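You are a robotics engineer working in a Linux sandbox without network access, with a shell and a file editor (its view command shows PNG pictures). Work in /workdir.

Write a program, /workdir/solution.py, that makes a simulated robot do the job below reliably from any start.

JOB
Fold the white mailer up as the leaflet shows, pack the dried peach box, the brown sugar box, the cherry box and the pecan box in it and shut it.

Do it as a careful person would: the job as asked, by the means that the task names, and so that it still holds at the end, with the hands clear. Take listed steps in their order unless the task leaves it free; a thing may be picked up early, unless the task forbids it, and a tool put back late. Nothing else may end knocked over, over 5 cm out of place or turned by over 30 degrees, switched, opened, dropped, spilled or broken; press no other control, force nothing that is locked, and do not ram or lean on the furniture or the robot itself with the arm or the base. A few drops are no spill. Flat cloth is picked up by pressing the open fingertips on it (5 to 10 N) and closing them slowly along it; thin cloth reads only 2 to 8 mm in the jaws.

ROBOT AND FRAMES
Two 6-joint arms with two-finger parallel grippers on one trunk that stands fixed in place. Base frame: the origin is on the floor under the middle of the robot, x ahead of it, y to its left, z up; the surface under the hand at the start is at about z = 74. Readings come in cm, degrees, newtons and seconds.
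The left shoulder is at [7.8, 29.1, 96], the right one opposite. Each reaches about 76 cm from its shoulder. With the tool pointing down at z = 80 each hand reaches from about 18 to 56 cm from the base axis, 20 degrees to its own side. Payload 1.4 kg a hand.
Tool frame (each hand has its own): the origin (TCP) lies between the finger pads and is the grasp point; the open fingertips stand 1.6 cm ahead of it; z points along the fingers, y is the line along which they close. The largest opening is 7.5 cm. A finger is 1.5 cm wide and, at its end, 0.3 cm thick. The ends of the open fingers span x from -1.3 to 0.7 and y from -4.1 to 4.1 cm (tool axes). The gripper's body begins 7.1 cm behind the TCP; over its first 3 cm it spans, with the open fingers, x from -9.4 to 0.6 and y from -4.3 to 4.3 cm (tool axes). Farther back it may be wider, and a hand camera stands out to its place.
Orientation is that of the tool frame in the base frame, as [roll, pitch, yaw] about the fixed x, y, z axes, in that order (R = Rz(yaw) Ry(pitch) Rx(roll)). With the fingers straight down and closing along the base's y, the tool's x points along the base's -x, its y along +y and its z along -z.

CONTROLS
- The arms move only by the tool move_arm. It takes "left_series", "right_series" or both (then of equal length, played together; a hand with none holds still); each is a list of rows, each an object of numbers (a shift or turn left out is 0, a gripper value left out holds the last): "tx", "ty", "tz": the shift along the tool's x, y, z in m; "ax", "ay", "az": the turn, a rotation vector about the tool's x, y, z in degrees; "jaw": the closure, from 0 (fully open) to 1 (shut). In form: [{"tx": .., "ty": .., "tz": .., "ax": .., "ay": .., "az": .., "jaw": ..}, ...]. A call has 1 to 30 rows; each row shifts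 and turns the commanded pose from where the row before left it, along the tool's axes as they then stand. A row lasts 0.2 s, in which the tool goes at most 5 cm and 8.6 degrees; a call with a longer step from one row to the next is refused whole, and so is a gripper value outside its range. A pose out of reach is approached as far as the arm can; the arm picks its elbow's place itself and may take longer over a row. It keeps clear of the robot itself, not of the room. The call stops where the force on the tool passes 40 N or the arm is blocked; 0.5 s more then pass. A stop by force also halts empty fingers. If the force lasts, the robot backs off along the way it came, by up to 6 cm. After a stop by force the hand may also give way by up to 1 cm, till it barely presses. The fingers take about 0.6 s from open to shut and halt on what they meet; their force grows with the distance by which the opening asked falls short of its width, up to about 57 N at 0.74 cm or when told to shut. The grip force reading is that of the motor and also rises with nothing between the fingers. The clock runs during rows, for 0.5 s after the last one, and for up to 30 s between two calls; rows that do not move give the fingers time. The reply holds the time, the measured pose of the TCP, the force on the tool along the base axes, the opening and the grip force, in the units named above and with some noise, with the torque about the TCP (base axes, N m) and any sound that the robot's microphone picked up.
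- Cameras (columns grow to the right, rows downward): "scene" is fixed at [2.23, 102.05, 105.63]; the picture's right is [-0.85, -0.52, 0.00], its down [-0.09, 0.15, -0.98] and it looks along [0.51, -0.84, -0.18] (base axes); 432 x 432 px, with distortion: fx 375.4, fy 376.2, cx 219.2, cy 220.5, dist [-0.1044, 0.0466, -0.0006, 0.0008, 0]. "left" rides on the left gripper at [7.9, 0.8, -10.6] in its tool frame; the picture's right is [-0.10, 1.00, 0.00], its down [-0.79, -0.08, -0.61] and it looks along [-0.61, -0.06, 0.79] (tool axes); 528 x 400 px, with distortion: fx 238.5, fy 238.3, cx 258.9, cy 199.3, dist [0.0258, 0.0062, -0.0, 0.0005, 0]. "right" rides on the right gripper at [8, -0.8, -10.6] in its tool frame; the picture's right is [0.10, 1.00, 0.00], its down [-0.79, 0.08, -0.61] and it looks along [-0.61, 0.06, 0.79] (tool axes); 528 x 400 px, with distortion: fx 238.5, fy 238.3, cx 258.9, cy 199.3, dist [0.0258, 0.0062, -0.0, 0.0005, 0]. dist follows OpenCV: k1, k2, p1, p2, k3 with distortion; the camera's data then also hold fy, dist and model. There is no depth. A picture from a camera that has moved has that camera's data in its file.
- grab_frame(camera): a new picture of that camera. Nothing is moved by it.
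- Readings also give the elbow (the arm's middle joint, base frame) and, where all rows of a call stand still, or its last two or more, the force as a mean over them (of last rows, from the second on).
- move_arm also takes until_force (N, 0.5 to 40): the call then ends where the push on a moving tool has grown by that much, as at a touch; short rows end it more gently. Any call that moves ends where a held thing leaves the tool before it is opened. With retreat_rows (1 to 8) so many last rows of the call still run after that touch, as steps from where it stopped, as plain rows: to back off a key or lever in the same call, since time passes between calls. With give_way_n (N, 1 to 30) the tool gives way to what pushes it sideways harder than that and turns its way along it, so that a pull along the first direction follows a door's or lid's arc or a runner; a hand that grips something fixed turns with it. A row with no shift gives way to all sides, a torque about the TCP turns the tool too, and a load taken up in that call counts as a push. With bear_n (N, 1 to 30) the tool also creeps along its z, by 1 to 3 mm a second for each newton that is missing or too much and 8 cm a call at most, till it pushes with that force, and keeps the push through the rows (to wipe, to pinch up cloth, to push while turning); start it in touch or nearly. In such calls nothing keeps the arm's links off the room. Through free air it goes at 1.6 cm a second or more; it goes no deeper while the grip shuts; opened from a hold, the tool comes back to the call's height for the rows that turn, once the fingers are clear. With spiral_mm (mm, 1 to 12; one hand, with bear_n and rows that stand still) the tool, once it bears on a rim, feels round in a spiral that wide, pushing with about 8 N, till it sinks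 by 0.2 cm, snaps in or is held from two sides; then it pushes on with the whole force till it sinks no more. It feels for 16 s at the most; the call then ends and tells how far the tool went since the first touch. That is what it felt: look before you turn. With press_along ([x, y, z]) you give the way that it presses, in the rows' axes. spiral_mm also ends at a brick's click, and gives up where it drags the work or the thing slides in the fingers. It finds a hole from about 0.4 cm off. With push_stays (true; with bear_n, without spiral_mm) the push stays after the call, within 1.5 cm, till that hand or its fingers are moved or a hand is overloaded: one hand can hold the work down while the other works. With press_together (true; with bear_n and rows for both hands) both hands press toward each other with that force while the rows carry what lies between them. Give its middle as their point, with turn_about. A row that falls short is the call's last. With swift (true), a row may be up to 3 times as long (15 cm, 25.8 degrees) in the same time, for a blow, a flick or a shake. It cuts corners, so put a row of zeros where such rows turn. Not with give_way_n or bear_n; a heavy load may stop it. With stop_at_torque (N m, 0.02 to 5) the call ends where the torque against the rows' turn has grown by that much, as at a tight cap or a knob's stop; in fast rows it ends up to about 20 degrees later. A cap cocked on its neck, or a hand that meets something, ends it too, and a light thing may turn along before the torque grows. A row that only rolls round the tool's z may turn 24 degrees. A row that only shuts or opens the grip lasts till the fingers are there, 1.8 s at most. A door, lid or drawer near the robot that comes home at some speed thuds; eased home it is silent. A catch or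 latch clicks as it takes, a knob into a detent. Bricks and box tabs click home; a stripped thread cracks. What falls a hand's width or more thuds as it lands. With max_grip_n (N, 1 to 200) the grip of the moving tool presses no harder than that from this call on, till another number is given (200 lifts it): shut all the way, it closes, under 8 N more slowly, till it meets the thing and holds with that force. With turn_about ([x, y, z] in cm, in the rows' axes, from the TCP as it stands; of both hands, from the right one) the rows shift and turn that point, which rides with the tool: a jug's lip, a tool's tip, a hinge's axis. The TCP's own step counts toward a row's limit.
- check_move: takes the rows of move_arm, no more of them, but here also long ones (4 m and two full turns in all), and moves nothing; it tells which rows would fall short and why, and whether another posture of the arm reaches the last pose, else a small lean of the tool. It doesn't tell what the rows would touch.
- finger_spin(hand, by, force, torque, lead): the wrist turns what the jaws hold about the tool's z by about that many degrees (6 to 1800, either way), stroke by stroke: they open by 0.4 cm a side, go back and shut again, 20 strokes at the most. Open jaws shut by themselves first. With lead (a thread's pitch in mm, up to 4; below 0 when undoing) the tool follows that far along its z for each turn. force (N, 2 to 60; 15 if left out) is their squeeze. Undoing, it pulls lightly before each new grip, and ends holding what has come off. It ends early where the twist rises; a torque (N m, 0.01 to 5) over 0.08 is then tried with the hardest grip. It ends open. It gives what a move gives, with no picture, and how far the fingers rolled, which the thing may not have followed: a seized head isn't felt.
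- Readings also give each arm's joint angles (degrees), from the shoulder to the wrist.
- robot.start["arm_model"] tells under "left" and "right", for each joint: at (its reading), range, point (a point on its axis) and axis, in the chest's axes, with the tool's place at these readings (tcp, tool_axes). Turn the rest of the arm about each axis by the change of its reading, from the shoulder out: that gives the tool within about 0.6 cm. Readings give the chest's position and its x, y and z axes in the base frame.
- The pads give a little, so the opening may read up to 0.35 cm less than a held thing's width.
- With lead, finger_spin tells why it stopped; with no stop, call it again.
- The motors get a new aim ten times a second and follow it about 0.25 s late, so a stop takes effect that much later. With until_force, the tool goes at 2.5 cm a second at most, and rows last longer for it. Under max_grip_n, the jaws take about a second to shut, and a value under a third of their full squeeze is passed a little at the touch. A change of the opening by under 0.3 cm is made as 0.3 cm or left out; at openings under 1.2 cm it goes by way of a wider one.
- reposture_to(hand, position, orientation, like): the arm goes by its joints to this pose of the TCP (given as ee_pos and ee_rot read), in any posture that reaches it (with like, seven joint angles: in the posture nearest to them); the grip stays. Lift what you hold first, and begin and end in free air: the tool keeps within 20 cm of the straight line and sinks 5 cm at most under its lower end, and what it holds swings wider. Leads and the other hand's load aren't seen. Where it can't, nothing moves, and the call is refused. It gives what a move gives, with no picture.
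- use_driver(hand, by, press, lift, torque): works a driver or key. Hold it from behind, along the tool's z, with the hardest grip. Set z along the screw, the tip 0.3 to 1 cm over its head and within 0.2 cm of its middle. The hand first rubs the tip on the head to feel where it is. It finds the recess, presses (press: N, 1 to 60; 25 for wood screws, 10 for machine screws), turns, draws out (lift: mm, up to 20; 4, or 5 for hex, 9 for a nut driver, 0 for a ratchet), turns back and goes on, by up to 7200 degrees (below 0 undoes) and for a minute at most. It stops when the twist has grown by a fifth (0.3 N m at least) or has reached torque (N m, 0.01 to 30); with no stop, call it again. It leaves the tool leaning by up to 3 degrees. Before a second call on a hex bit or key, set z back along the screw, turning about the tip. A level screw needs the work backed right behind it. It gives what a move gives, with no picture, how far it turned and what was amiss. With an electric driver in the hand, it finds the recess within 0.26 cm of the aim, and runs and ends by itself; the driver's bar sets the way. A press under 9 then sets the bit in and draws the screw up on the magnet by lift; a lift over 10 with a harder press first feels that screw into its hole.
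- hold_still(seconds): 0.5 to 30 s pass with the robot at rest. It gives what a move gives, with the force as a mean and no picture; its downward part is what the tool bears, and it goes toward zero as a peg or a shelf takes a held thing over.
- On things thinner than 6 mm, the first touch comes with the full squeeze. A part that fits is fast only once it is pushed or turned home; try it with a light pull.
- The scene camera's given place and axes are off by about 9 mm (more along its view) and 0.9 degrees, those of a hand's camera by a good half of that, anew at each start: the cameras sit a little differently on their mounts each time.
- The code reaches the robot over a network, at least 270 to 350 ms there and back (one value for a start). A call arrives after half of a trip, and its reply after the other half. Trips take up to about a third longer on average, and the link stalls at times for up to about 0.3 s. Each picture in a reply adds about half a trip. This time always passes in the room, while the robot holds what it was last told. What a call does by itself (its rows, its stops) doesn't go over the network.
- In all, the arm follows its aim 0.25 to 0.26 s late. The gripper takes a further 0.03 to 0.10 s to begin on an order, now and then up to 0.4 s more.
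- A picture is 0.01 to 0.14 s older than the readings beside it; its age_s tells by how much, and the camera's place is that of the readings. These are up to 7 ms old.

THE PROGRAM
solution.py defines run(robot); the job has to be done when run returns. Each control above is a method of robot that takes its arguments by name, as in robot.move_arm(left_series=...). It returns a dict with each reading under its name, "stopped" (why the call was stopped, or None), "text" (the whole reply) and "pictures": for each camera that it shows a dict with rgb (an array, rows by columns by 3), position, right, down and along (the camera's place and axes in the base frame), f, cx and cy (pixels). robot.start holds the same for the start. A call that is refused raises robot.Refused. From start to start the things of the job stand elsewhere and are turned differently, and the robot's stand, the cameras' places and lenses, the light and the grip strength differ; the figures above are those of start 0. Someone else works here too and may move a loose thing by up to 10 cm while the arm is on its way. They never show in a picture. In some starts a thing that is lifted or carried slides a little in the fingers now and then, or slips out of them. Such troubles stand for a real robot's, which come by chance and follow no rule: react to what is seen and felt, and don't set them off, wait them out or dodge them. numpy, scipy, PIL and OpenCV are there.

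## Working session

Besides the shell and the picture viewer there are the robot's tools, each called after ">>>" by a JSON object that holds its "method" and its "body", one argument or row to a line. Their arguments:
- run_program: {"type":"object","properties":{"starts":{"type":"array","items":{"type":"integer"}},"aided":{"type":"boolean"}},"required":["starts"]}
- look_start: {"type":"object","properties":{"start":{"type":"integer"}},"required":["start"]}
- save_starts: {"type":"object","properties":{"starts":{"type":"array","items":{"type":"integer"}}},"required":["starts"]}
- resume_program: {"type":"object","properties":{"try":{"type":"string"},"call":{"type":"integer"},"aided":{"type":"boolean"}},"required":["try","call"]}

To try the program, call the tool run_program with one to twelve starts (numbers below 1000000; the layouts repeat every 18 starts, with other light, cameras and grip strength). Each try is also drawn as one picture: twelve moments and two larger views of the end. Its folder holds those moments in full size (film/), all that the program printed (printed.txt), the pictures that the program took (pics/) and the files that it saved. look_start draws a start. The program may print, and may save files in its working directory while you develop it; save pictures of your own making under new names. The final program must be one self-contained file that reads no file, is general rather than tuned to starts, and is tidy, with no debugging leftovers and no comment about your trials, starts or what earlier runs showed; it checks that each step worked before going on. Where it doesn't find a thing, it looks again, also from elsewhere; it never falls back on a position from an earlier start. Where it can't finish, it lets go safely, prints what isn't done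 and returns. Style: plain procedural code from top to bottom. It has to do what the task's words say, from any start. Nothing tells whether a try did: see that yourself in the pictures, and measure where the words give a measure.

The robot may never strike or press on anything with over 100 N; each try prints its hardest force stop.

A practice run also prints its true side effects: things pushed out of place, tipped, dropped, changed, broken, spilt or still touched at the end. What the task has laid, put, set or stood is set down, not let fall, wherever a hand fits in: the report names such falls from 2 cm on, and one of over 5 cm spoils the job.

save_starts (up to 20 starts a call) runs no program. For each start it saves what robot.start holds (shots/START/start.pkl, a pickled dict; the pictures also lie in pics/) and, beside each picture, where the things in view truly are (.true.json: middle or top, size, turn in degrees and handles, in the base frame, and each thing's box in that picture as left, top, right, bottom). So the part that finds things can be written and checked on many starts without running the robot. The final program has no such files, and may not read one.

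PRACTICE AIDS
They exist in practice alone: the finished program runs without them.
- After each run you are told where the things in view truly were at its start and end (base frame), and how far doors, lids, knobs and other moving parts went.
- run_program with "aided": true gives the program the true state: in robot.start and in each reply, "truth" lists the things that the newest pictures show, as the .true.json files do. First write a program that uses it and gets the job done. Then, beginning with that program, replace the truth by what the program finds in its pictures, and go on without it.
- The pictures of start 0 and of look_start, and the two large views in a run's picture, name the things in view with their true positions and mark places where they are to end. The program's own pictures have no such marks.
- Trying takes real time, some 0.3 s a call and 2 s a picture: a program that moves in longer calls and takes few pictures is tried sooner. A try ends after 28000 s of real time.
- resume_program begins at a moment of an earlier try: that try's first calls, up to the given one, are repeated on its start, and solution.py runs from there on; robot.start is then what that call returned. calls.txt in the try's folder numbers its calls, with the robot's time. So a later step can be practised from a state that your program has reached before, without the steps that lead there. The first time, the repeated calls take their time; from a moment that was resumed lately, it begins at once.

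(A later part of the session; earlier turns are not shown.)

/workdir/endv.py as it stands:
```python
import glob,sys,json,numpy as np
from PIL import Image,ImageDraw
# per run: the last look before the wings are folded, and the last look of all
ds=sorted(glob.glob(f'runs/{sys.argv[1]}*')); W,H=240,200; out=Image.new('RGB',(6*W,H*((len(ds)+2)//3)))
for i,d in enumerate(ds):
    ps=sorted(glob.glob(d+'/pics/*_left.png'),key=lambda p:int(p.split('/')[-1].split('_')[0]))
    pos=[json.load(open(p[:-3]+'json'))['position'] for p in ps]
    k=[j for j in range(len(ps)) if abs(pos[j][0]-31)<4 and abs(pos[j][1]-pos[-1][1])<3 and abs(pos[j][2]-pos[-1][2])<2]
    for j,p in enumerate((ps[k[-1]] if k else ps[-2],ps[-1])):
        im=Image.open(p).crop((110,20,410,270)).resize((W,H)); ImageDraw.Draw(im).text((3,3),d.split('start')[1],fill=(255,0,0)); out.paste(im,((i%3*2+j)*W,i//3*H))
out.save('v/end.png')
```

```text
truly, at the start (base frame, cm): white mailer middle [28.5, -0.4, 74.1], turned -83.0 degrees; dried peach box middle [40.9, 26.1, 75.2], turned -95.0 degrees; white mailer inside top [28.9, -0.3, 74.3], turned -83.0 degrees; brown sugar box middle [57.8, -30.4, 75.2], turned 121.0 degrees; cherry box middle [48.6, 24.5, 75.0], turned -95.0 degrees; pecan box middle [48.3, -19.5, 75.0], turned 106.0 degrees; white mailer left outer wall middle [26.9, 13.0, 74.1], turned to 0.0 degrees (shut 90.0, open 0.0); white mailer left back ear middle [36.6, 12.9, 74.1], turned to 0.0 degrees (shut 90.0, open 0.0); white mailer left wall top middle [26.4, 17.0, 74.1], turned to 0.0 degrees (shut 90.0, open 0.0); white mailer left inner wall middle [26.0, 20.9, 74.1], turned to 0.0 degrees (shut 90.0, open 0.0); white mailer back wall middle [38.2, 0.8, 74.1], turned to -0.0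 degrees (shut 90.0, open 0.0); white mailer left front ear middle [17.4, 10.7, 74.1], turned to -0.0 degrees (shut 90.0, open 0.0); white mailer left lid wing middle [46.5, 13.3, 74.1], turned to 0.0 degrees (shut 90.0, open 0.0); white mailer front wall middle [18.8, -1.5, 74.1], turned to 0.0 degrees (shut 90.0, open 0.0); white mailer lid middle [47.8, 1.9, 74.1], turned to -0.0 degrees (shut 90.0, open 0.0); white mailer right back ear middle [39.5, -11.4, 74.1], turned to 0.0 degrees (shut 90.0, open 0.0)
truly, at the end (base frame, cm): white mailer left wall top middle [39.2, 9.9, 81.4], turned to 92.1 degrees (shut 90.0, open 0.0); white mailer right wall top middle [39.1, -9.1, 81.4], turned to 92.5 degrees (shut 90.0, open 0.0); white mailer left lid wing middle [39.4, 9.2, 78.5], turned to 89.2 degrees (shut 90.0, open 0.0); white mailer right lid wing middle [39.3, -8.3, 78.5], turned to 89.2 degrees (shut 90.0, open 0.0); white mailer left outer wall middle [39.2, 10.3, 77.8], turned to 89.6 degrees (shut 90.0, open 0.0); white mailer left inner wall middle [39.2, 9.6, 77.8], turned to 87.4 degrees (shut 90.0, open 0.0); white mailer right outer wall middle [39.1, -9.4, 77.8], turned to 89.6 degrees (shut 90.0, open 0.0); white mailer right inner wall middle [39.1, -8.7, 77.8], turned to 86.9 degrees (shut 90.0, open 0.0); white mailer lid middle [39.2, 0.4, 81.2], turned to 91.5 degrees (shut 90.0, open 0.0); white mailer back wall middle [45.3, 0.4, 77.8], turned to 90.8 degrees (shut 90.0, open 0.0); white mailer front wall middle [33.0, 0.5, 77.8], turned to 89.6 degrees (shut 90.0, open 0.0); mailer leaflet middle [69.6, 28.6, 87.3], turned -90.0 degrees
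truly, parts that move: white mailer left outer wall turns from 90 (shut) to 0 (open) degrees: 0 at the start, 0 to 90.5 on the way, 89.6 at the end; white mailer left back ear turns from 90 (shut) to 0 (open) degrees: 0 at the start, -78.9 to 164.4 on the way, 89.6 at the end; white mailer left wall top turns from 90 (shut) to 0 (open) degrees: 0 at the start, 0 to 98.5 on the way, 92.1 at the end; white mailer left inner wall turns from 90 (shut) to 0 (open) degrees: 0 at the start, 0 to 110.7 on the way, 87.4 at the end; white mailer back wall turns from 90 (shut) to 0 (open) degrees: -0 at the start, -0 to 162 on the way, 90.8 at the end; white mailer left front ear turns from 90 (shut) to 0 (open) degrees: -0 at the start, -77 to 164.5 on the way, 89.5 at the end; white mailer left lid wing turns from 90 (shut) to 0 (open) degrees: 0 at the start, 0 to 89.2 on the way, 89.2 at the end; white mailer front wall turns from 90 (shut) to 0 (open) degrees: 0 at the start, 0 to 161 on the way, 89.6 at the end
The mailer is folded, packed and shut.

start 103: the program ran to its end; ended at 1295 s after 860 calls; force stops 0; side effects: none; picture: runs/114_start103/film.png
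truly, at the start (base frame, cm): white mailer middle [36.2, 9.8, 74.1], turned -94.0 degrees; dried peach box middle [45.8, 40.7, 75.2], turned 174.0 degrees; white mailer inside top [36.6, 9.8, 74.3], turned -94.0 degrees; brown sugar box middle [47.0, -27.4, 75.2], turned 78.0 degrees; cherry box middle [55.0, 30.3, 75.0], turned -29.0 degrees; pecan box middle [68.8, -14.5, 75.0], turned 10.0 degrees; white mailer left outer wall middle [37.1, 23.3, 74.1], turned to 0.0 degrees (shut 90.0, open 0.0); white mailer left front ear middle [27.3, 22.7, 74.1], turned to -0.0 degrees (shut 90.0, open 0.0); white mailer left wall top middle [37.3, 27.3, 74.1], turned to 0.0 degrees (shut 90.0, open 0.0); white mailer front wall middle [26.4, 10.5, 74.1], turned to 0.0 degrees (shut 90.0, open 0.0); white mailer left back ear middle [46.6, 21.4, 74.1], turned to 0.0 degrees (shut 90.0, open 0.0); white mailer left inner wall middle [37.6, 31.2, 74.1], turned to 0.0 degrees (shut 90.0, open 0.0); white mailer back wall middle [45.9, 9.2, 74.1], turned to -0.0 degrees (shut 90.0, open 0.0); white mailer left lid wing middle [56.3, 19.9, 74.1], turned to 0.0 degrees (shut 90.0, open 0.0); white mailer right front ear middle [25.7, -1.8, 74.1], turned to -0.0 degrees (shut 90.0, open 0.0); white mailer right outer wall middle [35.2, -3.6, 74.1], turned to -0.0 degrees (shut 90.0, open 0.0)
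truly, at the end (base frame, cm): white mailer right wall top middle [40.2, -10.5, 81.4], turned to 92.0 degrees (shut 90.0, open 0.0); white mailer left wall top middle [41.8, 8.4, 81.4], turned to 92.2 degrees (shut 90.0, open 0.0); white mailer right lid wing middle [40.4, -9.8, 78.5], turned to 89.2 degrees (shut 90.0, open 0.0); white mailer left lid wing middle [41.9, 7.7, 78.5], turned to 89.2 degrees (shut 90.0, open 0.0); white mailer right outer wall middle [40.1, -10.9, 77.8], turned to 89.6 degrees (shut 90.0, open 0.0); white mailer left outer wall middle [41.8, 8.8, 77.8], turned to 89.6 degrees (shut 90.0, open 0.0); white mailer right inner wall middle [40.2, -10.1, 77.8], turned to 87.4 degrees (shut 90.0, open 0.0); white mailer left inner wall middle [41.8, 8.1, 77.8], turned to 87.3 degrees (shut 90.0, open 0.0); white mailer lid middle [41.0, -1.0, 81.2], turned to 91.5 degrees (shut 90.0, open 0.0); white mailer front wall middle [34.8, -0.5, 77.8], turned to 89.6 degrees (shut 90.0, open 0.0); white mailer back wall middle [47.1, -1.6, 77.8], turned to 90.7 degrees (shut 90.0, open 0.0); mailer leaflet middle [75.9, 39.8, 87.3], turned -93.0 degrees
truly, parts that move: white mailer left outer wall turns from 90 (shut) to 0 (open) degrees: 0 at the start, 0 to 90.5 on the way, 89.6 at the end; white mailer left front ear turns from 90 (shut) to 0 (open) degrees: -0 at the start, -77.1 to 162.5 on the way, 89.6 at the end; white mailer left wall top turns from 90 (shut) to 0 (open) degrees: 0 at the start, 0 to 98.5 on the way, 92.2 at the end; white mailer front wall turns from 90 (shut) to 0 (open) degrees: 0 at the start, 0 to 161.1 on the way, 89.6 at the end; white mailer left back ear turns from 90 (shut) to 0 (open) degrees: 0 at the start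, -78.9 to 163.9 on the way, 89.6 at the end; white mailer left inner wall turns from 90 (shut) to 0 (open) degrees: 0 at the start, 0 to 109.2 on the way, 87.3 at the end; white mailer back wall turns from 90 (shut) to 0 (open) degrees: -0 at the start, -0 to 161.9 on the way, 90.7 at the end; white mailer left lid wing turns from 90 (shut) to 0 (open) degrees: 0 at the start, 0 to 89.2 on the way, 89.2 at the end
The mailer is folded, packed and shut.

start 104: the program ran to its end; ended at 1231 s after 802 calls; force stops 0; side effects: none; picture: runs/114_start104/film.png
truly, at the start (base frame, cm): white mailer middle [26.9, 5.1, 74.1], turned -94.0 degrees; dried peach box middle [36.8, 40.5, 75.2], turned 111.0 degrees; white mailer inside top [27.3, 5.1, 74.3], turned -94.0 degrees; brown sugar box middle [49.3, -42.6, 75.2], turned 169.0 degrees; cherry box middle [48.5, 40.4, 75.0], turned 4.0 degrees; pecan box middle [48.1, -20.8, 75.0], turned -94.0 degrees; white mailer left outer wall middle [27.9, 18.6, 74.1], turned to 0.0 degrees (shut 90.0, open 0.0); white mailer left wall top middle [28.2, 22.6, 74.1], turned to 0.0 degrees (shut 90.0, open 0.0); white mailer left back ear middle [37.5, 16.7, 74.1], turned to 0.0 degrees (shut 90.0, open 0.0); white mailer left inner wall middle [28.5, 26.5, 74.1], turned to 0.0 degrees (shut 90.0, open 0.0); white mailer left front ear middle [18.2, 18.1, 74.1], turned to -0.0 degrees (shut 90.0, open 0.0); white mailer back wall middle [36.7, 4.4, 74.1], turned to -0.0 degrees (shut 90.0, open 0.0); white mailer front wall middle [17.2, 5.9, 74.1], turned to 0.0 degrees (shut 90.0, open 0.0); white mailer left lid wing middle [47.2, 15.1, 74.1], turned to 0.0 degrees (shut 90.0, open 0.0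); white mailer lid middle [46.3, 3.7, 74.1], turned to -0.0 degrees (shut 90.0, open 0.0); white mailer right outer wall middle [25.9, -8.3, 74.1], turned to -0.0 degrees (shut 90.0, open 0.0)
truly, at the end (base frame, cm): white mailer right wall top middle [39.6, -10.0, 81.4], turned to 92.0 degrees (shut 90.0, open 0.0); white mailer left wall top middle [40.1, 9.0, 81.4], turned to 92.2 degrees (shut 90.0, open 0.0); white mailer right lid wing middle [39.8, -9.2, 78.5], turned to 89.2 degrees (shut 90.0, open 0.0); white mailer left lid wing middle [40.2, 8.2, 78.5], turned to 89.2 degrees (shut 90.0, open 0.0); white mailer right outer wall middle [39.6, -10.3, 77.8], turned to 89.6 degrees (shut 90.0, open 0.0); white mailer left outer wall middle [40.1, 9.4, 77.8], turned to 89.6 degrees (shut 90.0, open 0.0); white mailer right inner wall middle [39.6, -9.6, 77.8], turned to 87.5 degrees (shut 90.0, open 0.0); white mailer left inner wall middle [40.1, 8.6, 77.8], turned to 87.2 degrees (shut 90.0, open 0.0); white mailer lid middle [39.9, -0.5, 81.2], turned to 91.5 degrees (shut 90.0, open 0.0); white mailer back wall middle [45.9, -0.7, 77.8], turned to 90.7 degrees (shut 90.0, open 0.0); white mailer front wall middle [33.6, -0.3, 77.8], turned to 89.6 degrees (shut 90.0, open 0.0); mailer leaflet middle [70.2, 39.2, 87.3], turned -89.0 degrees
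truly, parts that move: white mailer left outer wall turns from 90 (shut) to 0 (open) degrees: 0 at the start, 0 to 90.6 on the way, 89.6 at the end; white mailer left wall top turns from 90 (shut) to 0 (open) degrees: 0 at the start, 0 to 96.3 on the way, 92.2 at the end; white mailer left back ear turns from 90 (shut) to 0 (open) degrees: 0 at the start, -78.9 to 163.8 on the way, 89.6 at the end; white mailer left inner wall turns from 90 (shut) to 0 (open) degrees: 0 at the start, 0 to 106.8 on the way, 87.2 at the end; white mailer left front ear turns from 90 (shut) to 0 (open) degrees: -0 at the start, -76.5 to 166.9 on the way, 89.6 at the end; white mailer back wall turns from 90 (shut) to 0 (open) degrees: -0 at the start, -0 to 161.8 on the way, 90.7 at the end; white mailer front wall turns from 90 (shut) to 0 (open) degrees: 0 at the start, 0 to 160.9 on the way, 89.6 at the end; white mailer left lid wing turns from 90 (shut) to 0 (open) degrees: 0 at the start, 0 to 89.2 on the way, 89.2 at the end
The mailer is folded, packed and shut.

start 105: the program ran to its end; ended at 1268 s after 876 calls; force stops 0; side effects: none; picture: runs/114_start105/film.png
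truly, at the start (base frame, cm): white mailer middle [27.2, 4.2, 74.1], turned -75.0 degrees; dried peach box middle [43.4, 36.2, 75.2], turned 34.0 degrees; white mailer inside top [27.6, 4.3, 74.3], turned -75.0 degrees; brown sugar box middle [64.0, -14.3, 75.2], turned 101.0 degrees; cherry box middle [53.9, 28.2, 75.0], turned 144.0 degrees; pecan box middle [45.7, -24.2, 75.0], turned -177.0 degrees; white mailer right outer wall middle [30.8, -8.8, 74.1], turned to -0.0 degrees (shut 90.0, open 0.0); white mailer right front ear middle [21.2, -10.2, 74.1], turned to -0.0 degrees (shut 90.0, open 0.0); white mailer right wall top middle [31.9, -12.6, 74.1], turned to 0.0 degrees (shut 90.0, open 0.0); white mailer front wall middle [17.8, 1.6, 74.1], turned to 0.0 degrees (shut 90.0, open 0.0); white mailer right inner wall middle [32.9, -16.4, 74.1], turned to 0.0 degrees (shut 90.0, open 0.0); white mailer right back ear middle [39.8, -5.0, 74.1], turned to 0.0 degrees (shut 90.0, open 0.0); white mailer back wall middle [36.7, 6.8, 74.1], turned to -0.0 degrees (shut 90.0, open 0.0); white mailer right lid wing middle [49.0, -1.6, 74.1], turned to 0.0 degrees (shut 90.0, open 0.0); white mailer left front ear middle [14.6, 13.5, 74.1], turned to -0.0 degrees (shut 90.0, open 0.0); white mailer left outer wall middle [23.6, 17.2, 74.1], turned to 0.0 degrees (shut 90.0, open 0.0)
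truly, at the end (base frame, cm): white mailer left wall top middle [39.5, 9.2, 81.4], turned to 91.9 degrees (shut 90.0, open 0.0); white mailer right wall top middle [39.1, -9.8, 81.4], turned to 92.3 degrees (shut 90.0, open 0.0); white mailer left lid wing middle [39.7, 8.5, 78.5], turned to 89.2 degrees (shut 90.0, open 0.0); white mailer right lid wing middle [39.3, -9.0, 78.5], turned to 89.2 degrees (shut 90.0, open 0.0); white mailer left outer wall middle [39.5, 9.6, 77.8], turned to 89.6 degrees (shut 90.0, open 0.0); white mailer right outer wall middle [39.1, -10.1, 77.8], turned to 89.6 degrees (shut 90.0, open 0.0); white mailer left inner wall middle [39.5, 8.9, 77.8], turned to 87.5 degrees (shut 90.0, open 0.0); white mailer right inner wall middle [39.1, -9.4, 77.8], turned to 87.1 degrees (shut 90.0, open 0.0); white mailer lid middle [39.4, -0.3, 81.2], turned to 91.5 degrees (shut 90.0, open 0.0); white mailer back wall middle [45.4, -0.4, 77.8], turned to 90.7 degrees (shut 90.0, open 0.0); white mailer front wall middle [33.1, -0.1, 77.8], turned to 89.6 degrees (shut 90.0, open 0.0); mailer leaflet middle [70.5, 38.4, 87.3], turned -89.0 degrees
truly, parts that move: white mailer right outer wall turns from 90 (shut) to 0 (open) degrees: -0 at the start, -0.5 to 90.4 on the way, 89.6 at the end; white mailer right front ear turns from 90 (shut) to 0 (open) degrees: -0 at the start, -76.9 to 170.6 on the way, 89.6 at the end; white mailer right wall top turns from 90 (shut) to 0 (open) degrees: 0 at the start, 0 to 99.6 on the way, 92.3 at the end; white mailer front wall turns from 90 (shut) to 0 (open) degrees: 0 at the start, 0 to 161 on the way, 89.6 at the end; white mailer right inner wall turns from 90 (shut) to 0 (open) degrees: 0 at the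 start, 0 to 113.3 on the way, 87.1 at the end; white mailer right back ear turns from 90 (shut) to 0 (open) degrees: 0 at the start, -78.9 to 151.4 on the way, 89.6 at the end; white mailer back wall turns from 90 (shut) to 0 (open) degrees: -0 at the start, -0 to 161.9 on the way, 90.7 at the end; white mailer right lid wing turns from 90 (shut) to 0 (open) degrees: 0 at the start, 0 to 95.9 on the way, 89.2 at the end
The mailer is folded, packed and shut.

start 106: the program ran to its end; ended at 1251 s after 885 calls; force stops 0; side effects: none; picture: runs/114_start106/film.png
truly, at the start (base frame, cm): white mailer middle [35.7, 11.7, 74.1], turned -88.0 degrees; dried peach box middle [43.8, 44.9, 75.2], turned -49.0 degrees; white mailer inside top [36.1, 11.7, 74.3], turned -88.0 degrees; brown sugar box middle [55.9, -19.5, 75.2], turned 166.0 degrees; cherry box middle [53.7, 34.6, 75.0], turned -99.0 degrees; pecan box middle [44.4, -20.4, 75.0], turned -107.0 degrees; white mailer left inner wall middle [34.8, 33.1, 74.1], turned to 0.0 degrees (shut 90.0, open 0.0); white mailer left wall top middle [35.0, 29.1, 74.1], turned to 0.0 degrees (shut 90.0, open 0.0); white mailer right wall top middle [36.4, -5.8, 74.1], turned to 0.0 degrees (shut 90.0, open 0.0); white mailer right inner wall middle [36.6, -9.7, 74.1], turned to 0.0 degrees (shut 90.0, open 0.0); white mailer right outer wall middle [36.2, -1.8, 74.1], turned to -0.0 degrees (shut 90.0, open 0.0); white mailer left outer wall middle [35.1, 25.2, 74.1], turned to 0.0 degrees (shut 90.0, open 0.0); white mailer right front ear middle [26.5, -1.0, 74.1], turned to -0.0 degrees (shut 90.0, open 0.0); white mailer left back ear middle [44.8, 24.3, 74.1], turned to 0.0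 degrees (shut 90.0, open 0.0); white mailer left front ear middle [25.5, 23.5, 74.1], turned to -0.0 degrees (shut 90.0, open 0.0); white mailer right back ear middle [45.9, -0.2, 74.1], turned to 0.0 degrees (shut 90.0, open 0.0)
truly, at the end (base frame, cm): white mailer left wall top middle [40.2, 9.5, 81.4], turned to 91.7 degrees (shut 90.0, open 0.0); white mailer right wall top middle [40.2, -9.5, 81.4], turned to 92.9 degrees (shut 90.0, open 0.0); white mailer left lid wing middle [40.4, 8.7, 78.5], turned to 89.2 degrees (shut 90.0, open 0.0); white mailer right lid wing middle [40.3, -8.8, 78.5], turned to 89.2 degrees (shut 90.0, open 0.0); white mailer left outer wall middle [40.2, 9.8, 77.8], turned to 89.6 degrees (shut 90.0, open 0.0); white mailer right outer wall middle [40.2, -9.9, 77.8], turned to 89.6 degrees (shut 90.0, open 0.0); white mailer left inner wall middle [40.2, 9.1, 77.8], turned to 87.7 degrees (shut 90.0, open 0.0); white mailer right inner wall middle [40.2, -9.2, 77.8], turned to 86.5 degrees (shut 90.0, open 0.0); white mailer lid middle [40.3, 0.0, 81.2], turned to 91.5 degrees (shut 90.0, open 0.0); white mailer back wall middle [46.3, 0.0, 77.8], turned to 90.7 degrees (shut 90.0, open 0.0); white mailer front wall middle [34.0, 0.0, 77.8], turned to 89.6 degrees (shut 90.0, open 0.0)
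truly, parts that move: white mailer left inner wall turns from 90 (shut) to 0 (open) degrees: 0 at the start, 0 to 109.9 on the way, 87.7 at the end; white mailer left wall top turns from 90 (shut) to 0 (open) degrees: 0 at the start, 0 to 98 on the way, 91.7 at the end; white mailer right wall top turns from 90 (shut) to 0 (open) degrees: 0 at the start, 0 to 99.7 on the way, 92.9 at the end; white mailer right inner wall turns from 90 (shut) to 0 (open) degrees: 0 at the start, -0.5 to 107.5 on the way, 86.5 at the end; white mailer right outer wall turns from 90 (shut) to 0 (open) degrees: -0 at the start, -0.9 to 90.4 on the way, 89.6 at the end; white mailer left outer wall turns from 90 (shut) to 0 (open) degrees: 0 at the start, 0 to 90.6 on the way, 89.6 at the end; white mailer right front ear turns from 90 (shut) to 0 (open) degrees: -0 at the start, -76.9 to 163.6 on the way, 89.6 at the end; white mailer left back ear turns from 90 (shut) to 0 (open) degrees: 0 at the start, -78.9 to 161.8 on the way, 89.6 at the end
The mailer is folded, packed and shut.

start 107: the program ran to its end; ended at 1235 s after 804 calls; force stops 0; side effects: none; picture: runs/114_start107/film.png
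truly, at the start (base frame, cm): white mailer middle [33.7, 5.8, 74.1], turned -90.0 degrees; dried peach box middle [43.2, 41.7, 75.2], turned 36.0 degrees; white mailer inside top [34.1, 5.8, 74.3], turned -90.0 degrees; brown sugar box middle [45.4, -39.0, 75.2], turned 104.0 degrees; cherry box middle [51.1, 27.8, 75.0], turned -132.0 degrees; pecan box middle [61.5, -20.4, 75.0], turned 58.0 degrees; white mailer left outer wall middle [33.8, 19.3, 74.1], turned to 0.0 degrees (shut 90.0, open 0.0); white mailer left front ear middle [24.1, 18.1, 74.1], turned to -0.0 degrees (shut 90.0, open 0.0); white mailer left wall top middle [33.8, 23.3, 74.1], turned to 0.0 degrees (shut 90.0, open 0.0); white mailer front wall middle [24.0, 5.8, 74.1], turned to 0.0 degrees (shut 90.0, open 0.0); white mailer left inner wall middle [33.8, 27.2, 74.1], turned to 0.0 degrees (shut 90.0, open 0.0); white mailer left back ear middle [43.5, 18.0, 74.1], turned to 0.0 degrees (shut 90.0, open 0.0); white mailer back wall middle [43.6, 5.8, 74.1], turned to -0.0 degrees (shut 90.0, open 0.0); white mailer right front ear middle [24.0, -6.4, 74.1], turned to -0.0 degrees (shut 90.0, open 0.0); white mailer right outer wall middle [33.7, -7.7, 74.1], turned to -0.0 degrees (shut 90.0, open 0.0); white mailer left lid wing middle [53.2, 17.2, 74.1], turned to 0.0 degrees (shut 90.0, open 0.0)
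truly, at the end (base frame, cm): white mailer left wall top middle [39.9, 9.4, 81.4], turned to 92.1 degrees (shut 90.0, open 0.0); white mailer right wall top middle [38.5, -9.6, 81.4], turned to 92.1 degrees (shut 90.0, open 0.0); white mailer left lid wing middle [40.0, 8.6, 78.5], turned to 89.2 degrees (shut 90.0, open 0.0); white mailer right lid wing middle [38.7, -8.8, 78.5], turned to 89.2 degrees (shut 90.0, open 0.0); white mailer left outer wall middle [39.9, 9.8, 77.8], turned to 89.6 degrees (shut 90.0, open 0.0); white mailer left inner wall middle [39.8, 9.0, 77.8], turned to 87.3 degrees (shut 90.0, open 0.0); white mailer right outer wall middle [38.5, -9.9, 77.8], turned to 89.6 degrees (shut 90.0, open 0.0); white mailer right inner wall middle [38.5, -9.2, 77.8], turned to 87.3 degrees (shut 90.0, open 0.0); white mailer lid middle [39.2, -0.1, 81.2], turned to 91.5 degrees (shut 90.0, open 0.0); white mailer back wall middle [45.3, -0.5, 77.8], turned to 90.7 degrees (shut 90.0, open 0.0); white mailer front wall middle [33.0, 0.4, 77.8], turned to 89.6 degrees (shut 90.0, open 0.0); mailer leaflet middle [71.0, 35.3, 87.3], turned -89.0 degrees
truly, parts that move: white mailer left outer wall turns from 90 (shut) to 0 (open) degrees: 0 at the start, 0 to 90.5 on the way, 89.6 at the end; white mailer left front ear turns from 90 (shut) to 0 (open) degrees: -0 at the start, -76 to 162.7 on the way, 89.6 at the end; white mailer left wall top turns from 90 (shut) to 0 (open) degrees: 0 at the start, 0 to 98.3 on the way, 92.1 at the end; white mailer front wall turns from 90 (shut) to 0 (open) degrees: 0 at the start, 0 to 160.7 on the way, 89.6 at the end; white mailer left inner wall turns from 90 (shut) to 0 (open) degrees: 0 at the start,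 0 to 110.6 on the way, 87.3 at the end; white mailer left back ear turns from 90 (shut) to 0 (open) degrees: 0 at the start, -78.9 to 162.9 on the way, 89.6 at the end; white mailer back wall turns from 90 (shut) to 0 (open) degrees: -0 at the start, -0 to 162 on the way, 90.7 at the end; white mailer right front ear turns from 90 (shut) to 0 (open) degrees: -0 at the start, -75.6 to 167 on the way, 89.6 at the end
The mailer is folded, packed and shut.

start 108: the program ran to its end; ended at 1267 s after 872 calls; force stops 0; side effects: none; picture: runs/114_start108/film.png
truly, at the start (base frame, cm): white mailer middle [32.7, 3.9, 74.1], turned -121.0 degrees; dried peach box middle [41.7, 36.2, 75.2], turned 7.0 degrees; white mailer inside top [33.0, 3.7, 74.3], turned -121.0 degrees; brown sugar box middle [65.2, -26.3, 75.2], turned 140.0 degrees; cherry box middle [58.5, 17.9, 75.0], turned 167.0 degrees; pecan box middle [48.6, -32.9, 75.0], turned 155.0 degrees; white mailer right back ear middle [34.7, -11.6, 74.1], turned to 0.0 degrees (shut 90.0, open 0.0); white mailer front wall middle [24.3, 8.9, 74.1], turned to 0.0 degrees (shut 90.0, open 0.0); white mailer right lid wing middle [43.5, -15.9, 74.1], turned to 0.0 degrees (shut 90.0, open 0.0); white mailer left front ear middle [30.7, 19.4, 74.1], turned to -0.0 degrees (shut 90.0, open 0.0); white mailer left outer wall middle [39.6, 15.4, 74.1], turned to 0.0 degrees (shut 90.0, open 0.0); white mailer left wall top middle [41.6, 18.9, 74.1], turned to 0.0 degrees (shut 90.0, open 0.0); white mailer right wall top middle [23.7, -11.1, 74.1], turned to 0.0 degrees (shut 90.0, open 0.0); white mailer right outer wall middle [25.7, -7.7, 74.1], turned to -0.0 degrees (shut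 90.0, open 0.0); white mailer right inner wall middle [21.7, -14.5, 74.1], turned to 0.0 degrees (shut 90.0, open 0.0); white mailer back wall middle [41.1, -1.2, 74.1], turned to -0.0 degrees (shut 90.0, open 0.0)
truly, at the end (base frame, cm): white mailer right wall top middle [39.3, -9.9, 81.4], turned to 92.0 degrees (shut 90.0, open 0.0); white mailer left wall top middle [39.6, 9.1, 81.4], turned to 92.0 degrees (shut 90.0, open 0.0); white mailer right lid wing middle [39.4, -9.1, 78.5], turned to 89.2 degrees (shut 90.0, open 0.0); white mailer left lid wing middle [39.8, 8.3, 78.5], turned to 89.2 degrees (shut 90.0, open 0.0); white mailer right outer wall middle [39.3, -10.2, 77.8], turned to 89.6 degrees (shut 90.0, open 0.0); white mailer left outer wall middle [39.6, 9.5, 77.8], turned to 89.6 degrees (shut 90.0, open 0.0); white mailer right inner wall middle [39.3, -9.5, 77.8], turned to 87.5 degrees (shut 90.0, open 0.0); white mailer left inner wall middle [39.6, 8.7, 77.8], turned to 87.5 degrees (shut 90.0, open 0.0); white mailer lid middle [39.5, -0.4, 81.2], turned to 91.5 degrees (shut 90.0, open 0.0); white mailer back wall middle [45.5, -0.5, 77.8], turned to 90.7 degrees (shut 90.0, open 0.0); white mailer front wall middle [33.3, -0.3, 77.8], turned to 89.6 degrees (shut 90.0, open 0.0)
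truly, parts that move: white mailer right back ear turns from 90 (shut) to 0 (open) degrees: 0 at the start, -78.9 to 150.4 on the way, 89.6 at the end; white mailer front wall turns from 90 (shut) to 0 (open) degrees: 0 at the start, 0 to 160.8 on the way, 89.6 at the end; white mailer right lid wing turns from 90 (shut) to 0 (open) degrees: 0 at the start, 0 to 96.6 on the way, 89.2 at the end; white mailer left front ear turns from 90 (shut) to 0 (open) degrees: -0 at the start, -76.4 to 162.6 on the way, 89.6 at the end; white mailer left outer wall turns from 90 (shut) to 0 (open) degrees: 0 at the start, 0 to 90.9 on the way, 89.6 at the end; white mailer left wall top turns from 90 (shut) to 0 (open) degrees: 0 at the start, 0 to 98.4 on the way, 92 at the end; white mailer right wall top turns from 90 (shut) to 0 (open) degrees: 0 at the start, 0 to 94.1 on the way, 92 at the end; white mailer right outer wall turns from 90 (shut) to 0 (open) degrees: -0 at the start, -0.4 to 90.4 on the way, 89.6 at the end
The mailer is folded, packed and shut.

start 109: the program ran to its end; ended at 1409 s after 942 calls; force stops 0; side effects: none; picture: runs/114_start109/film.png
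truly, at the start (base frame, cm): white mailer middle [33.1, -0.4, 74.1], turned -111.0 degrees; dried peach box middle [51.2, 32.7, 75.2], turned -70.0 degrees; white mailer inside top [33.5, -0.5, 74.3], turned -111.0 degrees; brown sugar box middle [29.3, -29.9, 75.2], turned 107.0 degrees; cherry box middle [31.5, 33.0, 75.0], turned -136.0 degrees; pecan box middle [46.8, -31.0, 75.0], turned 48.0 degrees; white mailer left front ear middle [28.5, 14.6, 74.1], turned to -0.0 degrees (shut 90.0, open 0.0); white mailer left outer wall middle [38.0, 12.3, 74.1], turned to 0.0 degrees (shut 90.0, open 0.0); white mailer left wall top middle [39.4, 16.0, 74.1], turned to 0.0 degrees (shut 90.0, open 0.0); white mailer left inner wall middle [40.8, 19.7, 74.1], turned to 0.0 degrees (shut 90.0, open 0.0); white mailer front wall middle [24.0, 3.1, 74.1], turned to 0.0 degrees (shut 90.0, open 0.0); white mailer right wall top middle [26.9, -16.7, 74.1], turned to 0.0 degrees (shut 90.0, open 0.0); white mailer right outer wall middle [28.3, -13.0, 74.1], turned to -0.0 degrees (shut 90.0, open 0.0); white mailer right inner wall middle [25.5, -20.4, 74.1], turned to 0.0 degrees (shut 90.0, open 0.0); white mailer right back ear middle [37.8, -15.3, 74.1], turned to 0.0 degrees (shut 90.0, open 0.0); white mailer left back ear middle [46.6, 7.7, 74.1], turned to 0.0 degrees (shut 90.0, open 0.0)
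truly, at the end (base frame, cm): white mailer left wall top middle [40.1, 9.4, 81.4], turned to 91.9 degrees (shut 90.0, open 0.0); white mailer right wall top middle [39.8, -9.7, 81.4], turned to 92.7 degrees (shut 90.0, open 0.0); white mailer left lid wing middle [40.2, 8.6, 78.5], turned to 89.2 degrees (shut 90.0, open 0.0); white mailer right lid wing middle [40.0, -8.9, 78.5], turned to 89.2 degrees (shut 90.0, open 0.0); white mailer left outer wall middle [40.1, 9.7, 77.8], turned to 89.6 degrees (shut 90.0, open 0.0); white mailer left inner wall middle [40.1, 9.0, 77.8], turned to 87.6 degrees (shut 90.0, open 0.0); white mailer right outer wall middle [39.8, -10.0, 77.8], turned to 89.6 degrees (shut 90.0, open 0.0); white mailer right inner wall middle [39.8, -9.3, 77.8], turned to 86.8 degrees (shut 90.0, open 0.0); white mailer lid middle [40.0, -0.2, 81.2], turned to 91.4 degrees (shut 90.0, open 0.0); white mailer back wall middle [46.1, -0.2, 77.8], turned to 90.8 degrees (shut 90.0, open 0.0); white mailer front wall middle [33.8, -0.1, 77.8], turned to 89.6 degrees (shut 90.0, open 0.0); mailer leaflet middle [70.8, 35.6, 87.3], turned -89.0 degrees
truly, parts that move: white mailer left front ear turns from 90 (shut) to 0 (open) degrees: -0 at the start, -76.5 to 166.9 on the way, 89.6 at the end; white mailer left outer wall turns from 90 (shut) to 0 (open) degrees: 0 at the start, 0 to 90.8 on the way, 89.6 at the end; white mailer left wall top turns from 90 (shut) to 0 (open) degrees: 0 at the start, 0 to 96.5 on the way, 91.9 at the end; white mailer left inner wall turns from 90 (shut) to 0 (open) degrees: 0 at the start, 0 to 110.3 on the way, 87.6 at the end; white mailer front wall turns from 90 (shut) to 0 (open) degrees: 0 at the start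, 0 to 160.9 on the way, 89.6 at the end; white mailer right wall top turns from 90 (shut) to 0 (open) degrees: 0 at the start, 0 to 99.1 on the way, 92.7 at the end; white mailer right outer wall turns from 90 (shut) to 0 (open) degrees: -0 at the start, -0.2 to 90.6 on the way, 89.6 at the end; white mailer right inner wall turns from 90 (shut) to 0 (open) degrees: 0 at the start, 0 to 111.7 on the way, 86.8 at the end
While trying to set the dried peach box aside: the dried peach box is not in the hand
The mailer is folded, packed and shut.

start 118: the program ran to its end; ended at 1338 s after 921 calls; force stops 0; side effects: none; picture: runs/114_start118/film.png
truly, at the start (base frame, cm): white mailer middle [31.8, 10.4, 74.1], turned -90.0 degrees; dried peach box middle [43.3, 41.5, 75.2], turned -77.0 degrees; white mailer inside top [32.2, 10.4, 74.3], turned -90.0 degrees; brown sugar box middle [41.1, -27.2, 75.2], turned 154.0 degrees; cherry box middle [52.4, 31.4, 75.0], turned 131.0 degrees; pecan box middle [45.3, -17.7, 75.0], turned -161.0 degrees; white mailer right wall top middle [31.8, -7.1, 74.1], turned to 0.0 degrees (shut 90.0, open 0.0); white mailer right inner wall middle [31.9, -11.0, 74.1], turned to 0.0 degrees (shut 90.0, open 0.0); white mailer right outer wall middle [31.8, -3.1, 74.1], turned to -0.0 degrees (shut 90.0, open 0.0); white mailer right back ear middle [41.5, -1.9, 74.1], turned to 0.0 degrees (shut 90.0, open 0.0); white mailer right front ear middle [22.2, -1.9, 74.1], turned to -0.0 degrees (shut 90.0, open 0.0); white mailer left outer wall middle [31.7, 23.9, 74.1], turned to 0.0 degrees (shut 90.0, open 0.0); white mailer left wall top middle [31.7, 27.9, 74.1], turned to 0.0 degrees (shut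 90.0, open 0.0); white mailer left inner wall middle [31.7, 31.8, 74.1], turned to 0.0 degrees (shut 90.0, open 0.0); white mailer left front ear middle [22.1, 22.6, 74.1], turned to -0.0 degrees (shut 90.0, open 0.0); white mailer right lid wing middle [51.3, -1.0, 74.1], turned to 0.0 degrees (shut 90.0, open 0.0)
truly, at the end (base frame, cm): white mailer right wall top middle [39.9, -9.6, 81.4], turned to 92.4 degrees (shut 90.0, open 0.0); white mailer left wall top middle [40.0, 9.4, 81.4], turned to 91.9 degrees (shut 90.0, open 0.0); white mailer right lid wing middle [40.0, -8.8, 78.5], turned to 89.2 degrees (shut 90.0, open 0.0); white mailer left lid wing middle [40.2, 8.6, 78.5], turned to 89.2 degrees (shut 90.0, open 0.0); white mailer right outer wall middle [39.9, -9.9, 77.8], turned to 89.6 degrees (shut 90.0, open 0.0); white mailer right inner wall middle [39.9, -9.2, 77.8], turned to 87.0 degrees (shut 90.0, open 0.0); white mailer left outer wall middle [40.0, 9.8, 77.8], turned to 89.6 degrees (shut 90.0, open 0.0); white mailer left inner wall middle [40.0, 9.0, 77.8], turned to 87.5 degrees (shut 90.0, open 0.0); white mailer lid middle [40.0, -0.1, 81.2], turned to 91.5 degrees (shut 90.0, open 0.0); white mailer back wall middle [46.0, -0.1, 77.8], turned to 90.7 degrees (shut 90.0, open 0.0); white mailer front wall middle [33.8, 0.0, 77.8], turned to 89.6 degrees (shut 90.0, open 0.0); mailer leaflet middle [69.5, 42.9, 87.3], turned -89.0 degrees
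truly, parts that move: white mailer right wall top turns from 90 (shut) to 0 (open) degrees: 0 at the start, 0 to 99.7 on the way, 92.4 at the end; white mailer right inner wall turns from 90 (shut) to 0 (open) degrees: 0 at the start, 0 to 110 on the way, 87 at the end; white mailer right outer wall turns from 90 (shut) to 0 (open) degrees: -0 at the start, -0.5 to 90.4 on the way, 89.6 at the end; white mailer right back ear turns from 90 (shut) to 0 (open) degrees: 0 at the start, -78.9 to 154.8 on the way, 89.6 at the end; white mailer right front ear turns from 90 (shut) to 0 (open) degrees: -0 at the start, -76.9 to 167.2 on the way, 89.6 at the end; white mailer left outer wall turns from 90 (shut) to 0 (open) degrees: 0 at the start, 0 to 91.7 on the way, 89.6 at the end; white mailer left wall top turns from 90 (shut) to 0 (open) degrees: 0 at the start, 0 to 94.9 on the way, 91.9 at the end; white mailer left inner wall turns from 90 (shut) to 0 (open) degrees: 0 at the start, 0 to 112.5 on the way, 87.5 at the end
While trying to pack the brown sugar box: the brown sugar box is not where it was
The mailer is folded, packed and shut.
```

```bash
cd /workdir && md5sum solution.py old/solution_114.py runs/114_start118/solution.py && export OMP_NUM_THREADS=1 && python3 endv.py 114; grep -nE "truth|pickle|open\(|#D$|note\(|DEV" solution.py; grep -n "print(" solution.py; grep -h "While\|Stopped" runs/114_*/printed.txt
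```

```text
949ee05e711279d4dbdd59bb478c0264  solution.py
949ee05e711279d4dbdd59bb478c0264  old/solution_114.py
949ee05e711279d4dbdd59bb478c0264  runs/114_start118/solution.py
1747:            print(f'While trying to {goal}: {trouble}')
1805:            print(f'Stopped: {reason}. Not done: ' + ', '.join(goal for goal, _ in stages[i:]) + '.')
1809:    print('The mailer is folded, packed and shut.')
While trying to lock the left wall: the side panel does not come up
While trying to set the dried peach box aside: the dried peach box is not in the hand
While trying to pack the brown sugar box: the brown sugar box is not where it was
```

View /workdir/v/end.png

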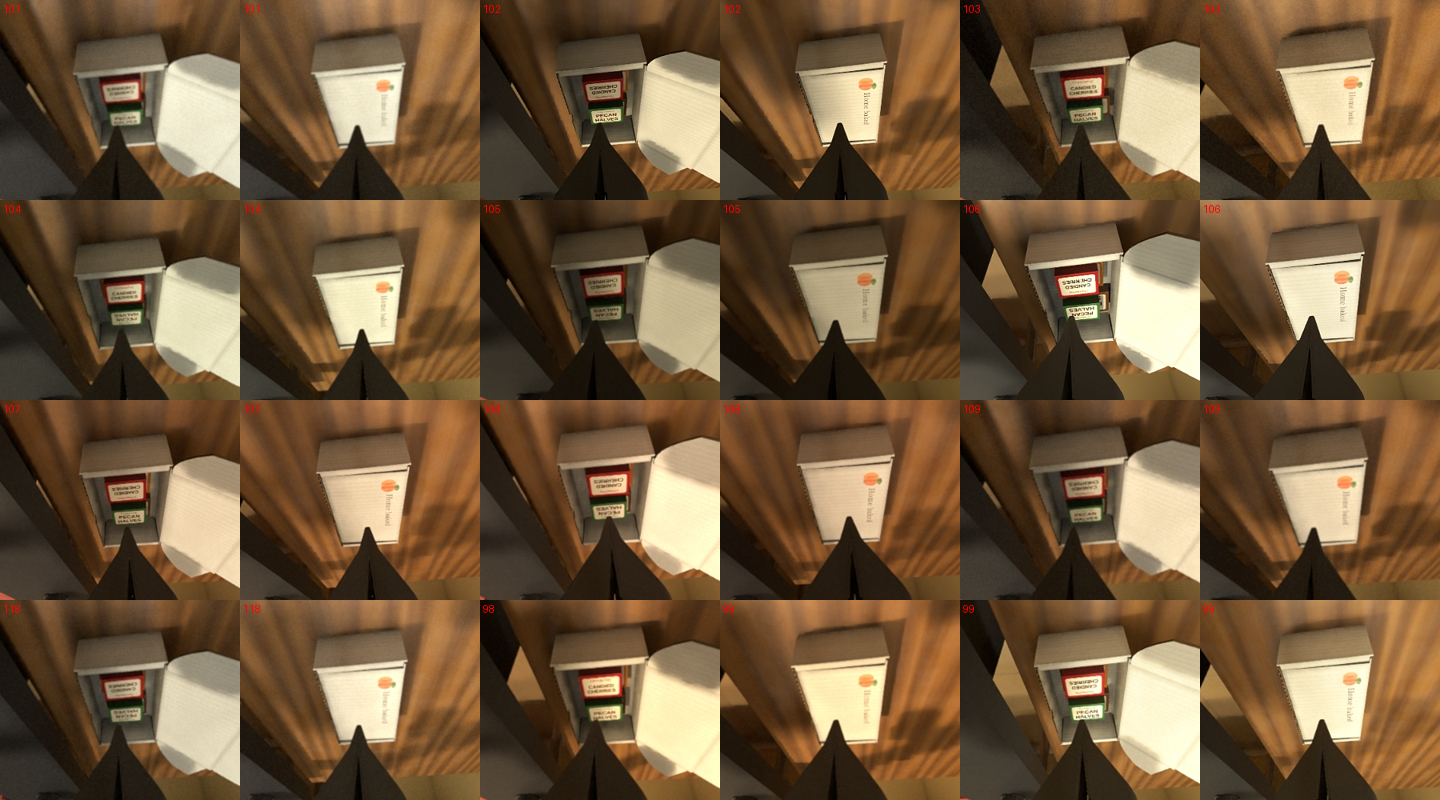

